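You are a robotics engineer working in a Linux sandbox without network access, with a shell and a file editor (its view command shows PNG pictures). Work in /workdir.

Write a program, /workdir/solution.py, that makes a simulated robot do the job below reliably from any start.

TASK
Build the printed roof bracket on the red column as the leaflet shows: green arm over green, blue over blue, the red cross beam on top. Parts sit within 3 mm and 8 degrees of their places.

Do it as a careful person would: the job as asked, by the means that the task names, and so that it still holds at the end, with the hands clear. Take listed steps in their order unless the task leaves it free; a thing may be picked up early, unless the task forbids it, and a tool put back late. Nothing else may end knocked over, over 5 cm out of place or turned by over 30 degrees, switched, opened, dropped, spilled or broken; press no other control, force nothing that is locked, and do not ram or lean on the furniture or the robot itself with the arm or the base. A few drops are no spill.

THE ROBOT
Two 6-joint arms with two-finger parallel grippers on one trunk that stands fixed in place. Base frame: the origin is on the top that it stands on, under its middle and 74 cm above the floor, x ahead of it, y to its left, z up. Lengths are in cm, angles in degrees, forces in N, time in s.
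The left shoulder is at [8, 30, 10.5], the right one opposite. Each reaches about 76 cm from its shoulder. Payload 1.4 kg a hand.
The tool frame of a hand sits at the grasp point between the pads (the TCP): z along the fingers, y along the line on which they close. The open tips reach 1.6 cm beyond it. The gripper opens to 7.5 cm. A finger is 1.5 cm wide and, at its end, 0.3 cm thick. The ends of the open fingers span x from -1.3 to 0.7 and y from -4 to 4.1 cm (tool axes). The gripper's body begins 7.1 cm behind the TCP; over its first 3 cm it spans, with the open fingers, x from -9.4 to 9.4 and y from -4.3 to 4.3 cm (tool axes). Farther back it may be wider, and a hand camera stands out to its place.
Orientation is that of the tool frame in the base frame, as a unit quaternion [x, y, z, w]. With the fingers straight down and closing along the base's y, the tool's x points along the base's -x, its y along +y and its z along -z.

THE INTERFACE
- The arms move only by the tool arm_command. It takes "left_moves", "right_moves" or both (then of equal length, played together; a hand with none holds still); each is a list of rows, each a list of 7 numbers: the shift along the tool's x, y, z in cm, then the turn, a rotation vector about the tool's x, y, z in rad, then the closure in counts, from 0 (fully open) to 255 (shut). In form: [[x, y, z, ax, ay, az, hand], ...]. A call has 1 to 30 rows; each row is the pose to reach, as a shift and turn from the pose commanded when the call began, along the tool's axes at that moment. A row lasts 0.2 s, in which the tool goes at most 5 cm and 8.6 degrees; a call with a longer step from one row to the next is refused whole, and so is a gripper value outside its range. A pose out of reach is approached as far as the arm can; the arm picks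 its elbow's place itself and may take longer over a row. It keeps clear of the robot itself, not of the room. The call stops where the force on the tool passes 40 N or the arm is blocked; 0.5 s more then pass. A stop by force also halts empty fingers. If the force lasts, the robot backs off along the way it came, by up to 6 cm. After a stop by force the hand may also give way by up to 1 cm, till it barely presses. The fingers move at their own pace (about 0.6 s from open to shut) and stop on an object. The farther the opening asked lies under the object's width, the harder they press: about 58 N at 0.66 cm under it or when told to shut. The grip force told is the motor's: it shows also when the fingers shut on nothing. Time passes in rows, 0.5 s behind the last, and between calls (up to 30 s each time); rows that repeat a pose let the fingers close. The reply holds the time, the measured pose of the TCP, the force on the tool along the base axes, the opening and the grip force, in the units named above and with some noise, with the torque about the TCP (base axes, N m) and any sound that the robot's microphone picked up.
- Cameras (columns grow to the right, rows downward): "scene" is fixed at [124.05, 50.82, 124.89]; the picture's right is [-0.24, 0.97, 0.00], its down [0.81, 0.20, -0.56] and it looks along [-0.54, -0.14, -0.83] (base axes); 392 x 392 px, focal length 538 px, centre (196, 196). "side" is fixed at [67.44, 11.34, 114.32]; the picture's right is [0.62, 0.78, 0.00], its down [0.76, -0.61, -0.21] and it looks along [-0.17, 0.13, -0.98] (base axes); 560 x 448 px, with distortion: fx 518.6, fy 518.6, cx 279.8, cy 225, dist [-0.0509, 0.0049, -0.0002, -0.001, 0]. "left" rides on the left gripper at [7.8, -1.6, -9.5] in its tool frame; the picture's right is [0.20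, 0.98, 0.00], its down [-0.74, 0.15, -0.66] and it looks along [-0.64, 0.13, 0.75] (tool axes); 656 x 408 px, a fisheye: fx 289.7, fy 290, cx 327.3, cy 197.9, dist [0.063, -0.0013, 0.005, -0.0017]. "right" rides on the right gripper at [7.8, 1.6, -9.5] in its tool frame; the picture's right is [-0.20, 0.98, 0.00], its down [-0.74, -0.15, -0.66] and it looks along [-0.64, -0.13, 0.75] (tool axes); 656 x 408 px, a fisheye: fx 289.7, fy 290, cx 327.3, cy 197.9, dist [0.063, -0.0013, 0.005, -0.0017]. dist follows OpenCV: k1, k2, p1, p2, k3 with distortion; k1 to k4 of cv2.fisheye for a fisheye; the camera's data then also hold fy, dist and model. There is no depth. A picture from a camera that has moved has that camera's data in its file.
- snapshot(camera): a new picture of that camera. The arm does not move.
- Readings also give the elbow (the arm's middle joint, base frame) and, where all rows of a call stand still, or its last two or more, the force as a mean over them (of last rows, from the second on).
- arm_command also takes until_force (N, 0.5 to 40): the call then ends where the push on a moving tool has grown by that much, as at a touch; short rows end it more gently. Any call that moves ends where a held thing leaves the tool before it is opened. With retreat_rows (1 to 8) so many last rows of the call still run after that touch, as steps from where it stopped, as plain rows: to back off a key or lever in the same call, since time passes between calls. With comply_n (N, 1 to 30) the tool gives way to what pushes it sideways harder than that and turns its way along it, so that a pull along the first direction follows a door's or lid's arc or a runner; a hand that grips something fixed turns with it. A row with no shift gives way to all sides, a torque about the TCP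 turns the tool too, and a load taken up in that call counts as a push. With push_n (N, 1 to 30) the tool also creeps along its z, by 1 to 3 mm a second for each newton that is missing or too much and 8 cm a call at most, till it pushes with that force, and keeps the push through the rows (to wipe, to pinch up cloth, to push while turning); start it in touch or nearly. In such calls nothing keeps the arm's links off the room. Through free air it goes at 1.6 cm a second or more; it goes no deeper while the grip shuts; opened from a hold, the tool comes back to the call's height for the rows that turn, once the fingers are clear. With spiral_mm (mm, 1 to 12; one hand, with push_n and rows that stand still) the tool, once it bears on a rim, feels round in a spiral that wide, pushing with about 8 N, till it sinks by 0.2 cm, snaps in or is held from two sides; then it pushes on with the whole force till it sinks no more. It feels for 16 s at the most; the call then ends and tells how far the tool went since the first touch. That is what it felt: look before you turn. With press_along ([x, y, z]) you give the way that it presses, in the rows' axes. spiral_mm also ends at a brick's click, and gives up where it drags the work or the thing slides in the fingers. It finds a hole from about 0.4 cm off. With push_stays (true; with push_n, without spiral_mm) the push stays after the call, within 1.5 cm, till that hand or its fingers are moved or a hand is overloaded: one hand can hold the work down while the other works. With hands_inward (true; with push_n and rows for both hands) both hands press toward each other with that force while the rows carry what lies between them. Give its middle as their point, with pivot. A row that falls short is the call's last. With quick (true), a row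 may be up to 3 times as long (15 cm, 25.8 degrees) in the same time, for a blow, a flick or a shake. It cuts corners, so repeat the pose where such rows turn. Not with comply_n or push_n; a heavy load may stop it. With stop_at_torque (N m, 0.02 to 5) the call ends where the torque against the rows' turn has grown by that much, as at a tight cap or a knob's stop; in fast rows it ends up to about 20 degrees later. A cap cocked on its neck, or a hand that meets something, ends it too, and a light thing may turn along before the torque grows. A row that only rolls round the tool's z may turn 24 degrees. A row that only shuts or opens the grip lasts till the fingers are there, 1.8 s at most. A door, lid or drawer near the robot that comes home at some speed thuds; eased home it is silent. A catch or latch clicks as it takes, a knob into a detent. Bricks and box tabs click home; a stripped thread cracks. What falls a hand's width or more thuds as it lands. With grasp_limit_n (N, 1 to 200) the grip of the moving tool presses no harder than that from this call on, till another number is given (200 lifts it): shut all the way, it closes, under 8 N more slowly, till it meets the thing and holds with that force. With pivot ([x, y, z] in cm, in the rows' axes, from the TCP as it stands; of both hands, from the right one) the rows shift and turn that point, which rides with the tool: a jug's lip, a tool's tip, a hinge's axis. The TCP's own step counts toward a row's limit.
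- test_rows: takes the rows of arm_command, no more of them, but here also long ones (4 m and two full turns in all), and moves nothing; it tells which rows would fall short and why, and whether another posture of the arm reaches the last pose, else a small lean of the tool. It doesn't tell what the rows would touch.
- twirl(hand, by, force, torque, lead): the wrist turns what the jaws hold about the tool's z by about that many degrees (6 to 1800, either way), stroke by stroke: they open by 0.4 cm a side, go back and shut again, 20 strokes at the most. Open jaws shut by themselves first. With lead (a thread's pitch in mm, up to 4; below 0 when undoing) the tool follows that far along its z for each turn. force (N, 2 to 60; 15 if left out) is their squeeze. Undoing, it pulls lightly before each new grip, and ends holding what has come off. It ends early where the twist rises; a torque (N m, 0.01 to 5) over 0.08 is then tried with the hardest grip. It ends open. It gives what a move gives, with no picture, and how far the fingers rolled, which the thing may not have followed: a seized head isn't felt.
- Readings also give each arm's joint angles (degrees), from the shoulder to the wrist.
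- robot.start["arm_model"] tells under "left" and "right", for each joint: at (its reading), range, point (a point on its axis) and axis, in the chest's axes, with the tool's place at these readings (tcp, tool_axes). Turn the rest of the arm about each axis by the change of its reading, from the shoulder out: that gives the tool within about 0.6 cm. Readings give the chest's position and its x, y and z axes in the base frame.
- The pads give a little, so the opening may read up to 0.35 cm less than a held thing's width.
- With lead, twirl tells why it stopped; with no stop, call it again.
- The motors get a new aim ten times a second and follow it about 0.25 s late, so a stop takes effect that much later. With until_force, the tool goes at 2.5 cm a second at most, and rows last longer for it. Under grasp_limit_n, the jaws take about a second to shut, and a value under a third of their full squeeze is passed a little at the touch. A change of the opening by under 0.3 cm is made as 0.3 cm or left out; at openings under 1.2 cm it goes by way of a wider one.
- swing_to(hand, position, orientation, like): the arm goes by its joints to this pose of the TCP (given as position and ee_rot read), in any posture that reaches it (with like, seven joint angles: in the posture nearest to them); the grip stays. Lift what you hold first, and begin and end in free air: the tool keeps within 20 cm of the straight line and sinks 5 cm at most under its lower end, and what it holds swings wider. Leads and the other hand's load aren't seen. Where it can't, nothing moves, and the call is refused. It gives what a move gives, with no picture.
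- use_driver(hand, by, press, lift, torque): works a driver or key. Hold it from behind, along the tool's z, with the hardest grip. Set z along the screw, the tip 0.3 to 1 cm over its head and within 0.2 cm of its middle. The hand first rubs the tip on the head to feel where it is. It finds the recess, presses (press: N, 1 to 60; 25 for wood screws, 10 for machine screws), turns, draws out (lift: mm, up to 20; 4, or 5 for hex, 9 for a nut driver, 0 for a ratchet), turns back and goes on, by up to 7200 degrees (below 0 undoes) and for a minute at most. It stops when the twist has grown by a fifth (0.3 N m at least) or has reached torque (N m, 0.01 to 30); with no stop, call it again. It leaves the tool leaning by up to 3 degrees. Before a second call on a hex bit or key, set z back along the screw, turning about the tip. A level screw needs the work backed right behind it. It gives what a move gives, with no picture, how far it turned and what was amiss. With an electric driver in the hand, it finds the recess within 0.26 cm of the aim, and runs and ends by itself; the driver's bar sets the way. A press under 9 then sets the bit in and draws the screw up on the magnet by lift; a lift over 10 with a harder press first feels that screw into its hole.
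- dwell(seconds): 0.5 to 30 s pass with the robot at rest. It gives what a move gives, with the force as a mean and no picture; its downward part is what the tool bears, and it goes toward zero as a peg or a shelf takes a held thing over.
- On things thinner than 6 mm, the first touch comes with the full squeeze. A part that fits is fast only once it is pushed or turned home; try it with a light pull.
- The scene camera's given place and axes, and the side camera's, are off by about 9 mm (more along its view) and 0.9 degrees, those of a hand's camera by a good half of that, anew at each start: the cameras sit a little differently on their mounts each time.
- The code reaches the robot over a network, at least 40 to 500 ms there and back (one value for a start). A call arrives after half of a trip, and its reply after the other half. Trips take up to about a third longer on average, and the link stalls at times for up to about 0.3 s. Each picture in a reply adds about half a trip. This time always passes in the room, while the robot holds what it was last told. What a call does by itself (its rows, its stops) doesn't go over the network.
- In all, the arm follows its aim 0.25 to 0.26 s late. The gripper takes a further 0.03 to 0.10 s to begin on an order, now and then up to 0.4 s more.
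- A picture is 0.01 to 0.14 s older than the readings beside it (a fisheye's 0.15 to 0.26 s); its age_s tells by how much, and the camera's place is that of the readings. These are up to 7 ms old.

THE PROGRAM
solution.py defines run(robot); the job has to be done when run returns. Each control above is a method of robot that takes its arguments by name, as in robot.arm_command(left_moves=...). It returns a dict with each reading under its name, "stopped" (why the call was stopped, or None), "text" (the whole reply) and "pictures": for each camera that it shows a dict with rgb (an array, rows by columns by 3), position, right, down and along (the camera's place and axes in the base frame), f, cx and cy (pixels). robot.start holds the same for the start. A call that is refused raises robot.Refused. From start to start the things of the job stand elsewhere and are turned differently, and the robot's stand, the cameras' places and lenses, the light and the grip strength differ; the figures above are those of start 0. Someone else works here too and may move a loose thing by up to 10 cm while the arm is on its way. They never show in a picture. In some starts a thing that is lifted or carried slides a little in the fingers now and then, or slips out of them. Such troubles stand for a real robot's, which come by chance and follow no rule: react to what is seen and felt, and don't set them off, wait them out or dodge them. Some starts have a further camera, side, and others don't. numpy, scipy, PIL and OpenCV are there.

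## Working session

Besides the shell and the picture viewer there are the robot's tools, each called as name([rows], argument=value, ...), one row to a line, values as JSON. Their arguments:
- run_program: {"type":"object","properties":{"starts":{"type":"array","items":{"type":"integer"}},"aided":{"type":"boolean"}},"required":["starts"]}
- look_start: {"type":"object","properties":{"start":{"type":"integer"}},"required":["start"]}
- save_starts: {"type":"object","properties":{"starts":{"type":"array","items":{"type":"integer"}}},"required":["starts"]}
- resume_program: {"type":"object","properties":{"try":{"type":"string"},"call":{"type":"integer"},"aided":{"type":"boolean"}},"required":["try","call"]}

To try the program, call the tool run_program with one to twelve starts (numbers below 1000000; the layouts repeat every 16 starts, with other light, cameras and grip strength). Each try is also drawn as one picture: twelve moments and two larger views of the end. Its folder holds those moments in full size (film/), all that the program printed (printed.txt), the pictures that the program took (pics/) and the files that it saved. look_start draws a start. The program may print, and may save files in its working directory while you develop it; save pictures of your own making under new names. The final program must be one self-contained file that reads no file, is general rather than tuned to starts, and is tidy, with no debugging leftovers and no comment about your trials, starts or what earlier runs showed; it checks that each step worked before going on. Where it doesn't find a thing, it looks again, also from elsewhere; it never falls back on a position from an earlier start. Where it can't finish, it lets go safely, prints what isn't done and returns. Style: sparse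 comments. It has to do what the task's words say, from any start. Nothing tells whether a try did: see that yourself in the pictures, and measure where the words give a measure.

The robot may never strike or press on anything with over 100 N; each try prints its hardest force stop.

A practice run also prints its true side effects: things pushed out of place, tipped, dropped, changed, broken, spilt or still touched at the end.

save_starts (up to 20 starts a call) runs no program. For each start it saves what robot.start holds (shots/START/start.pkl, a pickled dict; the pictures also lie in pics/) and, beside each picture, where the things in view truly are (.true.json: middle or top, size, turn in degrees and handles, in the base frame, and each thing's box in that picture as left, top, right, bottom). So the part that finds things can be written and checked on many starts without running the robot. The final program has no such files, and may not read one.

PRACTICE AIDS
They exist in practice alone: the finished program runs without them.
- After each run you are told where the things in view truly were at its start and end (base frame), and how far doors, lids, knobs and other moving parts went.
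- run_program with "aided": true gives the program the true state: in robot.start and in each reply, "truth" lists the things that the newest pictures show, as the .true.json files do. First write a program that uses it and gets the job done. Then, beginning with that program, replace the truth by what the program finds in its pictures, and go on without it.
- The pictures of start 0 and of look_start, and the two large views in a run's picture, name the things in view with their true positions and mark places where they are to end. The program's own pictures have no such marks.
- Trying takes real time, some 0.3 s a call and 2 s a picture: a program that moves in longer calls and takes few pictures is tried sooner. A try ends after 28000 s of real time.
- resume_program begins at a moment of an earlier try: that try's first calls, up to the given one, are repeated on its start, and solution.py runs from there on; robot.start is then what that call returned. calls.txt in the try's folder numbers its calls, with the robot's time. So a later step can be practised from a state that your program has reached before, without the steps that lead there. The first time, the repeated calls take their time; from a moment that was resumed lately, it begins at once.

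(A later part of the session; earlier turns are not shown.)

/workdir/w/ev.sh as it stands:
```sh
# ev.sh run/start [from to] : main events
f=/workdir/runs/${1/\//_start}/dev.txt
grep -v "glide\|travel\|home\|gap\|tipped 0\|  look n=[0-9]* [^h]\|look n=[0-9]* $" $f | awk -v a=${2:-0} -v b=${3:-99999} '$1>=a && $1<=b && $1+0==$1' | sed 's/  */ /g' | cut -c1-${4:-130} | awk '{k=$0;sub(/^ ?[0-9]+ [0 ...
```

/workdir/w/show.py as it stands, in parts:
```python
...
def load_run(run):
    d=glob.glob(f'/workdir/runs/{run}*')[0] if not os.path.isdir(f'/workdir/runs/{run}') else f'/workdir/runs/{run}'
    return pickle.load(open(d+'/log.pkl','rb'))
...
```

run_program(starts=[80,81,82,83,84,85,87,88,90,92,93,94], aided=true)

```text
start 80: the program ran to its end; ended at 1001 s after 643 calls; force stops 0; side effects: none; picture: runs/028_start80/film.png
truly, at the start (base frame, cm): column base middle [45.7, 35.3, 4.1], turned 47.0 degrees; cap block middle [27.4, -5.2, 1.5], turned -67.0 degrees; short green arm middle [42.2, 10.0, 1.6], turned 160.0 degrees; short blue arm middle [55.7, 22.5, 1.6], turned 134.0 degrees; bearing block middle [22.0, 7.1, 1.1], turned -74.0 degrees; bearing block middle [34.0, 7.7, 1.1], turned -26.0 degrees; bearing block middle [47.1, 21.4, 1.1], turned -22.0 degrees; bearing block middle [30.7, 33.3, 1.1], turned -31.0 degrees; long green arm middle [19.4, 22.6, 1.6], turned 25.0 degrees; long blue arm middle [32.1, 19.0, 1.6], turned 59.0 degrees; bearing block middle [57.2, 27.9, 1.1], turned -170.0 degrees; bearing block middle [33.8, 44.2, 1.1], turned 157.0 degrees; bearing block middle [74.4, 36.8, 1.1], turned 119.0 degrees; bearing block middle [71.3, 32.4, 1.1], turned 58.0 degrees; cross beam middle [61.1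, 51.3, 1.0], turned 85.0 degrees; leaflet middle [27.0, 60.3, 13.3], turned 46.0 degrees
truly, at the end (base frame, cm): column base middle [45.7, 35.3, 4.1], turned 47.0 degrees; cap block middle [45.7, 35.3, 8.7], turned -43.0 degrees; short green arm middle [45.6, 35.3, 10.6], turned -133.0 degrees; short blue arm middle [45.7, 35.3, 10.6], turned 137.0 degrees; bearing block middle [49.2, 32.1, 12.5], turned -43.0 degrees; bearing block middle [51.6, 41.8, 16.0], turned -133.0 degrees; bearing block middle [48.8, 38.8, 12.5], turned 47.0 degrees; bearing block middle [42.3, 31.8, 12.5], turned 47.0 degrees; long green arm middle [45.6, 35.4, 14.1], turned 47.0 degrees; long blue arm middle [45.6, 35.4, 14.1], turned -43.0 degrees; bearing block middle [39.1, 41.4, 16.0], turned -43.0 degrees; bearing block middle [52.1, 29.4, 16.0], turned -43.0 degrees; bearing block middle [42.2, 38.6, 12.4], turned -43.0 degrees; bearing block middle [39.7, 28.9, 16.0], turned 47.0 degrees; cross beam middle [45.6, 35.3, 17.2], turned 137.0 degrees; leaflet middle [27.0, 60.3, 13.3], turned 46.0 degrees
the bracket stands
calls 643 looks 137 sim 1001 cpu 104 real 1097

start 81: the program ran to its end; ended at 934 s after 662 calls; force stops 0; side effects: none; picture: runs/028_start81/film.png
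truly, at the start (base frame, cm): column base middle [44.8, 28.0, 4.1], turned 48.0 degrees; cap block middle [21.2, -3.0, 1.5], turned 172.0 degrees; short green arm middle [36.7, 10.6, 1.6], turned -144.0 degrees; short blue arm middle [44.3, 5.4, 1.6], turned 24.0 degrees; bearing block middle [31.5, 0.6, 1.1], turned -105.0 degrees; bearing block middle [58.6, 10.9, 1.1], turned 137.0 degrees; bearing block middle [50.8, 2.0, 1.1], turned -176.0 degrees; bearing block middle [37.6, 41.2, 1.1], turned -94.0 degrees; long green arm middle [26.9, 14.7, 1.6], turned -132.0 degrees; long blue arm middle [25.9, 27.7, 1.6], turned 46.0 degrees; bearing block middle [57.5, 19.7, 1.1], turned 138.0 degrees; bearing block middle [63.6, 21.2, 1.1], turned -38.0 degrees; bearing block middle [50.3, 13.2, 1.1], turned 141.0 degrees; bearing block middle [75.0, 29.9, 1.1], turned -57.0 degrees; cross beam middle [61.5, 46.6, 1.0], turned 95.0 degrees; leaflet middle [27.1, 54.7, 13.3], turned 41.0 degrees
truly, at the end (base frame, cm): column base middle [44.8, 28.0, 4.1], turned 48.0 degrees; cap block middle [44.8, 28.0, 8.7], turned 138.0 degrees; short green arm middle [44.9, 28.0, 10.6], turned -132.0 degrees; short blue arm middle [44.8, 28.0, 10.6], turned -42.0 degrees; bearing block middle [50.8, 34.6, 16.0], turned -132.0 degrees; bearing block middle [48.4, 24.8, 12.5], turned -42.0 degrees; bearing block middle [38.4, 34.0, 16.0], turned 138.0 degrees; bearing block middle [41.7, 24.5, 12.5], turned -132.0 degrees; long green arm middle [44.9, 28.1, 14.1], turned -132.0 degrees; long blue arm middle [44.9, 28.0, 14.1], turned -42.0 degrees; bearing block middle [48.1, 31.6, 12.5], turned 48.0 degrees; bearing block middle [41.3, 31.3, 12.4], turned -43.0 degrees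; bearing block middle [51.4, 22.1, 16.0], turned 138.0 degrees; bearing block middle [38.9, 21.6, 16.0], turned 48.0 degrees; cross beam middle [44.8, 28.0, 17.2], turned 48.0 degrees; leaflet middle [27.1, 54.7, 13.3], turned 41.0 degrees
the bracket stands
calls 662 looks 133 sim 934 cpu 95 real 1051

start 82: the program ran to its end; ended at 1295 s after 827 calls; force stops 0; side effects: none; picture: runs/028_start82/film.png
truly, at the start (base frame, cm): column base middle [45.7, 33.9, 4.1], turned 45.0 degrees; cap block middle [17.4, 6.4, 1.5], turned 159.0 degrees; short green arm middle [35.1, 19.3, 1.6], turned 27.0 degrees; short blue arm middle [44.9, 12.8, 1.6], turned 22.0 degrees; bearing block middle [29.0, 6.8, 1.1], turned -37.0 degrees; bearing block middle [52.8, 22.3, 1.1], turned 56.0 degrees; bearing block middle [34.2, 3.3, 1.1], turned -78.0 degrees; bearing block middle [20.7, -2.8, 1.1], turned -121.0 degrees; long green arm middle [25.7, 29.1, 1.6], turned -128.0 degrees; long blue arm middle [29.7, 22.6, 1.6], turned 45.0 degrees; bearing block middle [65.2, 27.3, 1.1], turned -15.0 degrees; bearing block middle [80.3, 44.2, 1.1], turned -65.0 degrees; bearing block middle [73.2, 38.7, 1.1], turned 30.0 degrees; bearing block middle [74.6, 56.1, 1.1], turned 130.0 degrees; cross beam middle [59.9, 52.3, 1.0], turned 93.0 degrees; leaflet middle [28.1, 61.1, 13.3], turned 51.0 degrees
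truly, at the end (base frame, cm): column base middle [45.8, 42.3, 4.1], turned 46.0 degrees; cap block middle [45.8, 42.3, 8.7], turned -134.0 degrees; short green arm middle [45.8, 42.3, 10.6], turned 46.0 degrees; short blue arm middle [45.8, 42.3, 10.6], turned -44.0 degrees; bearing block middle [52.0, 48.6, 16.0], turned 46.0 degrees; bearing block middle [52.3, 36.1, 16.0], turned -44.0 degrees; bearing block middle [49.1, 45.7, 12.5], turned 46.0 degrees; bearing block middle [42.3, 45.6, 12.5], turned -44.0 degrees; long green arm middle [45.9, 42.3, 14.1], turned -134.0 degrees; long blue arm middle [45.9, 42.2, 14.1], turned -44.0 degrees; bearing block middle [39.8, 35.9, 16.0], turned 46.0 degrees; bearing block middle [42.5, 38.8, 12.5], turned 46.0 degrees; bearing block middle [39.6, 48.3, 16.0], turned 136.0 degrees; bearing block middle [49.3, 39.0, 12.4], turned 136.0 degrees; cross beam middle [45.8, 42.2, 17.2], turned 136.0 degrees; leaflet middle [28.1, 61.1, 13.3], turned 51.0 degrees
the block does not show where it was
the bracket stands
calls 827 looks 169 sim 1295 cpu 167 real 1379

start 83: the program ran to its end; ended at 1041 s after 600 calls; force stops 0; side effects: none; picture: runs/028_start83/film.png
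truly, at the start (base frame, cm): column base middle [32.6, -34.5, 4.1], turned -47.0 degrees; cap block middle [-0.1, -12.4, 1.5], turned 157.0 degrees; short green arm middle [23.7, -0.2, 1.6], turned -146.0 degrees; short blue arm middle [18.1, -19.3, 1.6], turned -47.0 degrees; bearing block middle [24.1, -9.7, 1.1], turned -109.0 degrees; bearing block middle [18.6, -29.7, 1.1], turned -48.0 degrees; bearing block middle [21.1, -40.2, 1.1], turned 172.0 degrees; bearing block middle [24.9, -52.0, 1.1], turned -94.0 degrees; long green arm middle [36.1, -18.8, 1.6], turned -40.0 degrees; long blue arm middle [22.5, -17.3, 1.6], turned -44.0 degrees; bearing block middle [15.5, -35.1, 1.1], turned -132.0 degrees; bearing block middle [56.2, -70.0, 1.1], turned -151.0 degrees; bearing block middle [38.9, -60.8, 1.1], turned 108.0 degrees; bearing block middle [31.7, -55.2, 1.1], turned 79.0 degrees; cross beam middle [52.6, -47.3, 1.0], turned 9.0 degrees; leaflet middle [56.5, -10.9, 13.3], turned -43.0 degrees
truly, at the end (base frame, cm): column base middle [32.6, -34.5, 4.1], turned -47.0 degrees; cap block middle [32.7, -34.5, 8.7], turned -47.0 degrees; short green arm middle [32.7, -34.5, 10.6], turned -137.0 degrees; short blue arm middle [32.7, -34.5, 10.6], turned -47.0 degrees; bearing block middle [38.7, -41.0, 16.0], turned 133.0 degrees; bearing block middle [36.0, -38.0, 12.4], turned 133.0 degrees; bearing block middle [36.2, -31.2, 12.5], turned -137.0 degrees; bearing block middle [39.1, -28.5, 16.0], turned -137.0 degrees; long green arm middle [32.7, -34.6, 14.1], turned 43.0 degrees; long blue arm middle [32.7, -34.6, 14.1], turned -47.0 degrees; bearing block middle [26.7, -28.2, 16.0], turned -47.0 degrees; bearing block middle [26.3, -40.6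, 16.0], turned -137.0 degrees; bearing block middle [29.3, -37.8, 12.5], turned -137.0 degrees; bearing block middle [29.4, -31.1, 12.5], turned 133.0 degrees; cross beam middle [32.6, -34.6, 17.2], turned 43.0 degrees; leaflet middle [56.5, -10.9, 13.3], turned -43.0 degrees
the bracket stands
calls 600 looks 124 sim 1041 cpu 91 real 1102

start 84: the program ran to its end; ended at 357 s after 178 calls; force stops 0; side effects: dg beam is still touched; picture: runs/028_start84/film.png
truly, at the start (base frame, cm): column base middle [45.1, 35.8, 4.1], turned 43.0 degrees; cap block middle [25.7, 10.1, 1.5], turned 120.0 degrees; short green arm middle [56.0, 19.0, 1.6], turned -100.0 degrees; short blue arm middle [41.7, 18.6, 1.6], turned 15.0 degrees; bearing block middle [30.3, 3.8, 1.1], turned -95.0 degrees; bearing block middle [27.3, -5.3, 1.1], turned 106.0 degrees; bearing block middle [38.3, 27.2, 1.1], turned -38.0 degrees; bearing block middle [47.1, 10.9, 1.1], turned -141.0 degrees; long green arm middle [26.3, 35.8, 1.6], turned 53.0 degrees; long blue arm middle [25.7, 20.3, 1.6], turned 40.0 degrees; bearing block middle [75.3, 41.8, 1.1], turned -130.0 degrees; bearing block middle [56.1, 29.7, 1.1], turned -28.0 degrees; bearing block middle [68.3, 30.8, 1.1], turned -147.0 degrees; bearing block middle [75.3, 52.5, 1.1], turned 164.0 degrees; cross beam middle [60.7, 53.3, 1.0], turned 94.0 degrees; leaflet middle [27.7, 62.0, 13.3], turned 50.0 degrees
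truly, at the end (base frame, cm): column base middle [45.1, 35.8, 4.1], turned 43.0 degrees; cap block middle [25.7, 10.1, 1.5], turned 120.0 degrees; short green arm middle [53.8, 20.7, 1.6], turned -143.0 degrees; short blue arm middle [41.7, 18.6, 1.6], turned 15.0 degrees; bearing block middle [30.3, 3.8, 1.1], turned -95.0 degrees; bearing block middle [27.3, -5.3, 1.1], turned 106.0 degrees; bearing block middle [38.6, 7.9, 1.1], turned -94.0 degrees; bearing block middle [47.1, 10.9, 1.1], turned -141.0 degrees; long green arm middle [26.3, 35.8, 1.6], turned 53.0 degrees; long blue arm middle [25.7, 20.3, 1.6], turned 40.0 degrees; bearing block middle [74.2, 29.7, 1.1], turned 177.0 degrees; bearing block middle [17.2, 5.5, 1.1], turned 31.0 degrees; bearing block middle [67.0, 31.6, 1.1], turned -133.0 degrees; bearing block middle [75.3, 52.5, 1.1], turned 164.0 degrees; cross beam middle [32.6, 8.6, 13.8], turned -70.0 degrees
the block does not show where it was
cannot find the block
no place to set the cross beam down
no place to set the cross beam down
no place to set the cross beam down
no place to set the cross beam down
no place to set the cross beam down
no place to set the cross beam down
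no place to set the cross beam down
no place to set the cross beam down
no place to set the cross beam down
no place to set the cross beam down
no place to set the cross beam down
no place to set the cross beam down
no place to set the cross beam down
no place to set the cross beam down
no place to set the cross beam down
no place to set the cross beam down
no place to set the cross beam down
no place to set the cross beam down
no place to set the cross beam down
no place to set the cross beam down
no place to set the cross beam down
no place to set the cross beam down
no place to set the cross beam down
giving up: too many setbacks
the hand could not be taken clear
not built in: cap, short green arm, short blue arm, block, block, block, block, long green arm, long blue arm, block, block, block, block, cross beam
calls 178 looks 55 sim 357 cpu 68 real 432

start 85: the program ran to its end; ended at 1387 s after 827 calls; force stops 0; side effects: none; picture: runs/028_start85/film.png
truly, at the start (base frame, cm): column base middle [45.6, 34.1, 4.1], turned 46.0 degrees; cap block middle [26.8, 6.7, 1.5], turned 153.0 degrees; short green arm middle [21.0, 29.0, 1.6], turned -145.0 degrees; short blue arm middle [19.9, -2.7, 1.6], turned 20.0 degrees; bearing block middle [46.0, 14.6, 1.1], turned 81.0 degrees; bearing block middle [34.7, 38.4, 1.1], turned 43.0 degrees; bearing block middle [41.1, 20.2, 1.1], turned 59.0 degrees; bearing block middle [53.0, 22.3, 1.1], turned -65.0 degrees; long green arm middle [25.5, 26.0, 1.6], turned 48.0 degrees; long blue arm middle [27.4, 21.0, 1.6], turned 43.0 degrees; bearing block middle [43.1, 9.2, 1.1], turned 163.0 degrees; bearing block middle [80.6, 43.2, 1.1], turned 7.0 degrees; bearing block middle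 [76.0, 36.1, 1.1], turned -161.0 degrees; bearing block middle [72.4, 29.8, 1.1], turned 81.0 degrees; cross beam middle [59.4, 51.6, 1.0], turned 90.0 degrees; leaflet middle [27.5, 56.7, 13.3], turned 45.0 degrees
truly, at the end (base frame, cm): column base middle [45.6, 34.1, 4.1], turned 46.0 degrees; cap block middle [45.6, 34.0, 8.7], turned -44.0 degrees; short green arm middle [45.6, 34.0, 10.6], turned -134.0 degrees; short blue arm middle [45.5, 34.1, 10.6], turned 136.0 degrees; bearing block middle [42.1, 37.4, 12.5], turned -44.0 degrees; bearing block middle [51.8, 27.9, 16.0], turned 136.0 degrees; bearing block middle [48.9, 37.5, 12.5], turned 46.0 degrees; bearing block middle [39.2, 40.1, 16.0], turned -44.0 degrees; long green arm middle [45.5, 34.0, 14.1], turned 46.0 degrees; long blue arm middle [45.5, 34.0, 14.1], turned -44.0 degrees; bearing block middle [51.6, 40.3, 16.0], turned -134.0 degrees; bearing block middle [39.5, 27.7, 16.0], turned 46.0 degrees; bearing block middle [42.2, 30.6, 12.5], turned -134.0 degrees; bearing block middle [49.0, 30.7, 12.5], turned -44.0 degrees; cross beam middle [45.6, 34.0, 17.2], turned 136.0 degrees; leaflet middle [27.5, 56.7, 13.3], turned 45.0 degrees
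the block does not show where it was
left hand out of reach, approached as far as the arm can
stopped in row 6 (left hand): the held thing left the tool; the commanded pose is now the measured one
the block slipped out of the fingers
the bracket stands
calls 827 looks 170 sim 1387 cpu 160 real 1441

start 87: the program ran to its end; ended at 972 s after 628 calls; force stops 0; side effects: none; picture: runs/028_start87/film.png
truly, at the start (base frame, cm): column base middle [48.7, 39.4, 4.1], turned 46.0 degrees; cap block middle [27.4, -3.7, 1.5], turned 159.0 degrees; short green arm middle [46.1, 5.8, 1.6], turned 31.0 degrees; short blue arm middle [38.9, 10.9, 1.6], turned 76.0 degrees; bearing block middle [54.7, 19.6, 1.1], turned -46.0 degrees; bearing block middle [28.1, 14.8, 1.1], turned 60.0 degrees; bearing block middle [33.4, 38.1, 1.1], turned -135.0 degrees; bearing block middle [32.2, 18.8, 1.1], turned -54.0 degrees; long green arm middle [25.8, 26.5, 1.6], turned 45.0 degrees; long blue arm middle [28.4, 23.4, 1.6], turned 43.0 degrees; bearing block middle [61.4, 21.7, 1.1], turned -55.0 degrees; bearing block middle [49.8, 17.7, 1.1], turned 44.0 degrees; bearing block middle [61.5, 30.9, 1.1], turned -153.0 degrees; bearing block middle [74.9, 36.1, 1.1], turned -6.0 degrees; cross beam middle [65.8, 56.3, 1.0], turned 21.0 degrees; leaflet middle [31.1, 62.5, 13.3], turned 45.0 degrees
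truly, at the end (base frame, cm): column base middle [48.7, 39.4, 4.1], turned 46.0 degrees; cap block middle [48.7, 39.4, 8.7], turned -42.0 degrees; short green arm middle [48.7, 39.4, 10.6], turned 47.0 degrees; short blue arm middle [48.6, 39.4, 10.6], turned 137.0 degrees; bearing block middle [55.0, 33.4, 16.0], turned -43.0 degrees; bearing block middle [51.9, 42.9, 12.5], turned 47.0 degrees; bearing block middle [42.3, 45.5, 16.0], turned 137.0 degrees; bearing block middle [52.2, 36.2, 12.5], turned -43.0 degrees; long green arm middle [48.7, 39.5, 14.1], turned 47.0 degrees; long blue arm middle [48.7, 39.5, 14.1], turned -43.0 degrees; bearing block middle [42.6, 33.1, 16.0], turned 46.0 degrees; bearing block middle [54.7, 45.9, 16.0], turned 46.0 degrees; bearing block middle [45.4, 36.0, 12.5], turned -133.0 degrees; bearing block middle [45.2, 42.7, 12.5], turned 137.0 degrees; cross beam middle [48.6, 39.4, 17.2], turned 137.0 degrees; leaflet middle [31.1, 62.5, 13.3], turned 45.0 degrees
the cross beam does not show where it was
the bracket stands
calls 628 looks 130 sim 972 cpu 105 real 1106

start 88: the program ran to its end; ended at 1258 s after 667 calls; force stops 0; side effects: none; picture: runs/028_start88/film.png
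truly, at the start (base frame, cm): column base middle [45.3, 28.1, 4.1], turned 40.0 degrees; cap block middle [17.8, 0.7, 1.5], turned -75.0 degrees; short green arm middle [29.8, -8.1, 1.6], turned 120.0 degrees; short blue arm middle [40.5, 6.4, 1.6], turned 47.0 degrees; bearing block middle [30.8, 25.0, 1.1], turned 73.0 degrees; bearing block middle [34.4, -2.4, 1.1], turned 96.0 degrees; bearing block middle [44.8, 2.0, 1.1], turned 88.0 degrees; bearing block middle [34.7, 7.4, 1.1], turned -115.0 degrees; long green arm middle [16.4, 17.8, 1.6], turned 69.0 degrees; long blue arm middle [31.7, 14.2, 1.6], turned 45.0 degrees; bearing block middle [49.6, 13.2, 1.1], turned -144.0 degrees; bearing block middle [74.3, 36.3, 1.1], turned 124.0 degrees; bearing block middle [55.0, 11.2, 1.1], turned 31.0 degrees; bearing block middle [64.5, 23.8, 1.1], turned 97.0 degrees; cross beam middle [61.9, 49.9, 1.0], turned 48.0 degrees; leaflet middle [28.2, 52.8, 13.3], turned 47.0 degrees
truly, at the end (base frame, cm): column base middle [45.3, 28.1, 4.1], turned 40.0 degrees; cap block middle [45.3, 28.1, 8.7], turned 130.0 degrees; short green arm middle [45.3, 28.2, 10.6], turned -140.0 degrees; short blue arm middle [45.3, 28.2, 10.6], turned 130.0 degrees; bearing block middle [41.6, 25.1, 12.5], turned -140.0 degrees; bearing block middle [50.9, 21.5, 16.0], turned 130.0 degrees; bearing block middle [52.0, 33.9, 16.0], turned 40.0 degrees; bearing block middle [42.2, 31.9, 12.4], turned 131.0 degrees; long green arm middle [45.3, 28.2, 14.1], turned -140.0 degrees; long blue arm middle [45.3, 28.2, 14.1], turned -50.0 degrees; bearing block middle [39.5, 35.0, 16.0], turned 130.0 degrees; bearing block middle [48.9, 31.3, 12.5], turned 40.0 degrees; bearing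 block middle [38.6, 22.6, 16.0], turned 40.0 degrees; bearing block middle [48.4, 24.5, 12.5], turned -50.0 degrees; cross beam middle [45.3, 28.2, 17.2], turned 40.0 degrees; leaflet middle [28.2, 52.8, 13.3], turned 47.0 degrees
stopped in row 8 (left hand): the held thing left the tool; the commanded pose is now the measured one
the cross beam slipped out of the fingers
left hand out of reach, approached as far as the arm can
the cross beam cannot be put there as it is held
the bracket stands
calls 667 looks 140 sim 1258 cpu 146 real 1279

start 90: the program ran to its end; ended at 819 s after 605 calls; force stops 0; side effects: none; picture: runs/028_start90/film.png
truly, at the start (base frame, cm): column base middle [47.6, -33.8, 4.1], turned -142.0 degrees; cap block middle [2.0, -15.3, 1.5], turned 150.0 degrees; short green arm middle [29.3, -41.5, 1.6], turned -35.0 degrees; short blue arm middle [24.9, -31.7, 1.6], turned 35.0 degrees; bearing block middle [23.3, -46.5, 1.1], turned -150.0 degrees; bearing block middle [33.7, -37.8, 1.1], turned 4.0 degrees; bearing block middle [52.5, -48.8, 1.1], turned 173.0 degrees; bearing block middle [33.6, -59.6, 1.1], turned 34.0 degrees; long green arm middle [34.4, -13.4, 1.6], turned -36.0 degrees; long blue arm middle [18.1, -14.2, 1.6], turned -73.0 degrees; bearing block middle [15.1, -33.4, 1.1], turned 36.0 degrees; bearing block middle [41.2, -52.4, 1.1], turned 10.0 degrees; bearing block middle [33.0, -51.9, 1.1], turned 168.0 degrees; bearing block middle [43.4, -66.2, 1.1], turned -102.0 degrees; cross beam middle [66.2, -63.1, 1.0], turned 68.0 degrees
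truly, at the end (base frame, cm): column base middle [47.6, -33.8, 4.1], turned -142.0 degrees; cap block middle [47.6, -33.9, 8.7], turned 37.0 degrees; short green arm middle [47.6, -33.8, 10.6], turned 38.0 degrees; short blue arm middle [47.6, -33.8, 10.6], turned -52.0 degrees; bearing block middle [50.5, -37.6, 12.5], turned 128.0 degrees; bearing block middle [43.8, -36.8, 12.5], turned 38.0 degrees; bearing block middle [44.6, -30.0, 12.5], turned 128.0 degrees; bearing block middle [51.4, -30.9, 12.5], turned 37.0 degrees; long green arm middle [47.6, -33.9, 14.1], turned 38.0 degrees; long blue arm middle [47.6, -33.9, 14.1], turned 128.0 degrees; bearing block middle [40.7, -39.3, 16.0], turned 38.0 degrees; bearing block middle [42.2, -27.0, 16.0], turned -52.0 degrees; bearing block middle [54.6, -28.4, 16.0], turned -142.0 degrees; bearing block middle [53.0, -40.9, 16.0], turned -52.0 degrees; cross beam middle [47.6, -33.9, 17.2], turned 128.0 degrees; leaflet middle [61.3, -14.0, 13.3], turned -50.0 degrees
right hand out of reach, approached as far as the arm can
right hand out of reach, approached as far as the arm can
the cross beam does not show where it was
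the cross beam does not go in
the bracket stands
calls 605 looks 122 sim 819 cpu 80 real 936

start 92: the program ran to its end; ended at 1059 s after 699 calls; force stops 0; side effects: none; picture: runs/028_start92/film.png
truly, at the start (base frame, cm): column base middle [46.8, 33.9, 4.1], turned 40.0 degrees; cap block middle [24.8, 5.9, 1.5], turned 131.0 degrees; short green arm middle [30.5, -5.2, 1.6], turned 15.0 degrees; short blue arm middle [34.1, 15.8, 1.6], turned -134.0 degrees; bearing block middle [45.3, 9.7, 1.1], turned 162.0 degrees; bearing block middle [39.8, 6.6, 1.1], turned 60.0 degrees; bearing block middle [51.2, 12.0, 1.1], turned 166.0 degrees; bearing block middle [56.5, 17.4, 1.1], turned -17.0 degrees; long green arm middle [20.7, 25.5, 1.6], turned 66.0 degrees; long blue arm middle [30.9, 21.3, 1.6], turned 47.0 degrees; bearing block middle [43.9, 18.3, 1.1], turned 125.0 degrees; bearing block middle [62.7, 27.9, 1.1], turned -170.0 degrees; bearing block middle [50.4, 18.9, 1.1], turned 40.0 degrees; bearing block middle [72.4, 35.7, 1.1], turned -42.0 degrees; cross beam middle [59.4, 51.6, 1.0], turned 90.0 degrees; leaflet middle [24.8, 55.9, 13.3], turned 41.0 degrees
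truly, at the end (base frame, cm): column base middle [46.8, 33.9, 4.1], turned 40.0 degrees; cap block middle [46.8, 33.9, 8.7], turned -51.0 degrees; short green arm middle [46.8, 34.0, 10.6], turned 40.0 degrees; short blue arm middle [46.8, 34.0, 10.6], turned 130.0 degrees; bearing block middle [49.9, 30.3, 12.5], turned 130.0 degrees; bearing block middle [50.5, 37.0, 12.5], turned -140.0 degrees; bearing block middle [40.1, 28.4, 16.0], turned -141.0 degrees; bearing block middle [41.2, 40.7, 16.0], turned -50.0 degrees; long green arm middle [46.9, 34.0, 14.1], turned 40.0 degrees; long blue arm middle [46.8, 34.0, 14.1], turned -50.0 degrees; bearing block middle [52.5, 27.2, 16.0], turned 129.0 degrees; bearing block middle [43.1, 30.9, 12.5], turned -140.0 degrees; bearing block middle [43.7, 37.7, 12.5], turned 130.0 degrees; bearing block middle [53.7, 39.6, 16.0], turned -141.0 degrees; cross beam middle [46.9, 34.0, 17.2], turned 130.0 degrees; leaflet middle [24.8, 55.9, 13.3], turned 41.0 degrees
the short green arm does not show where it was
the bracket stands
calls 699 looks 138 sim 1059 cpu 115 real 1181

start 93: the program ran to its end; ended at 1064 s after 631 calls; force stops 0; side effects: none; picture: runs/028_start93/film.png
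truly, at the start (base frame, cm): column base middle [40.9, -43.1, 4.1], turned -49.0 degrees; cap block middle [27.2, -47.9, 1.5], turned 80.0 degrees; short green arm middle [15.5, -11.4, 1.6], turned 20.0 degrees; short blue arm middle [24.7, -33.5, 1.6], turned -46.0 degrees; bearing block middle [17.0, -26.7, 1.1], turned 131.0 degrees; bearing block middle [18.3, -37.5, 1.1], turned -89.0 degrees; bearing block middle [43.7, -11.7, 1.1], turned 27.0 degrees; bearing block middle [44.9, -26.9, 1.1], turned -140.0 degrees; long green arm middle [23.9, -26.9, 1.6], turned -45.0 degrees; long blue arm middle [30.8, -24.0, 1.6], turned -38.0 degrees; bearing block middle [50.4, -66.7, 1.1], turned -15.0 degrees; bearing block middle [56.0, -73.0, 1.1], turned 158.0 degrees; bearing block middle [45.3, -58.0, 1.1], turned 150.0 degrees; bearing block middle [37.6, -60.0, 1.1], turned 14.0 degrees; cross beam middle [62.7, -51.6, 1.0], turned 47.0 degrees
truly, at the end (base frame, cm): column base middle [40.9, -43.1, 4.1], turned -49.0 degrees; cap block middle [40.9, -43.1, 8.7], turned 132.0 degrees; short green arm middle [40.9, -43.2, 10.6], turned 41.0 degrees; short blue arm middle [40.9, -43.2, 10.6], turned -48.0 degrees; bearing block middle [44.5, -40.0, 12.5], turned -139.0 degrees; bearing block middle [37.8, -39.6, 12.5], turned -48.0 degrees; bearing block middle [47.5, -37.4, 16.0], turned -138.0 degrees; bearing block middle [34.3, -49.0, 16.0], turned -138.0 degrees; long green arm middle [40.9, -43.2, 14.1], turned 41.0 degrees; long blue arm middle [40.9, -43.2, 14.1], turned -48.0 degrees; bearing block middle [35.1, -36.6, 16.0], turned -48.0 degrees; bearing block middle [46.8, -49.7, 16.0], turned 132.0 degrees; bearing block middle [37.3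, -46.3, 12.5], turned 41.0 degrees; bearing block middle [44.1, -46.7, 12.5], turned -48.0 degrees; cross beam middle [41.0, -43.1, 17.2], turned 42.0 degrees
the bracket stands
calls 631 looks 123 sim 1064 cpu 113 real 1137

start 94: the program ran to its end; ended at 1083 s after 712 calls; force stops 0; side effects: none; picture: runs/028_start94/film.png
truly, at the start (base frame, cm): column base middle [45.6, 26.9, 4.1], turned 48.0 degrees; cap block middle [15.6, -4.4, 1.5], turned 103.0 degrees; short green arm middle [30.7, 13.3, 1.6], turned -152.0 degrees; short blue arm middle [46.5, 7.8, 1.6], turned 141.0 degrees; bearing block middle [34.8, 3.3, 1.1], turned -132.0 degrees; bearing block middle [19.4, 3.8, 1.1], turned -112.0 degrees; bearing block middle [37.3, -3.3, 1.1], turned 152.0 degrees; bearing block middle [56.5, 8.1, 1.1], turned -75.0 degrees; long green arm middle [23.1, 23.5, 1.6], turned 50.0 degrees; long blue arm middle [25.6, 19.5, 1.6], turned 45.0 degrees; bearing block middle [67.9, 25.0, 1.1], turned 163.0 degrees; bearing block middle [65.4, 18.9, 1.1], turned -26.0 degrees; bearing block middle [52.0, 15.4, 1.1], turned 73.0 degrees; bearing block middle [79.5, 36.6, 1.1], turned -41.0 degrees; cross beam middle [60.3, 44.6, 1.0], turned 91.0 degrees; leaflet middle [31.1, 53.5, 13.3], turned 46.0 degrees
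truly, at the end (base frame, cm): column base middle [45.6, 26.9, 4.1], turned 48.0 degrees; cap block middle [45.6, 26.9, 8.7], turned -42.0 degrees; short green arm middle [45.6, 26.9, 10.6], turned -132.0 degrees; short blue arm middle [45.5, 26.9, 10.6], turned 138.0 degrees; bearing block middle [49.1, 23.7, 12.5], turned -42.0 degrees; bearing block middle [52.1, 20.9, 16.0], turned -42.0 degrees; bearing block middle [51.5, 33.4, 16.0], turned -132.0 degrees; bearing block middle [39.1, 32.7, 16.0], turned -42.0 degrees; long green arm middle [45.6, 26.8, 14.1], turned 48.0 degrees; long blue arm middle [45.6, 26.8, 14.1], turned -42.0 degrees; bearing block middle [42.0, 30.1, 12.5], turned 138.0 degrees; bearing block middle [39.7, 20.3, 16.0], turned 48.0 degrees; bearing block middle [42.4, 23.3, 12.5], turned -132.0 degrees; bearing block middle [48.8, 30.5, 12.5], turned -132.0 degrees; cross beam middle [45.6, 26.8, 17.2], turned 138.0 degrees; leaflet middle [31.1, 53.5, 13.3], turned 46.0 degrees
no room for the fingers at the block
the bracket stands
calls 712 looks 144 sim 1083 cpu 136 real 1179
```

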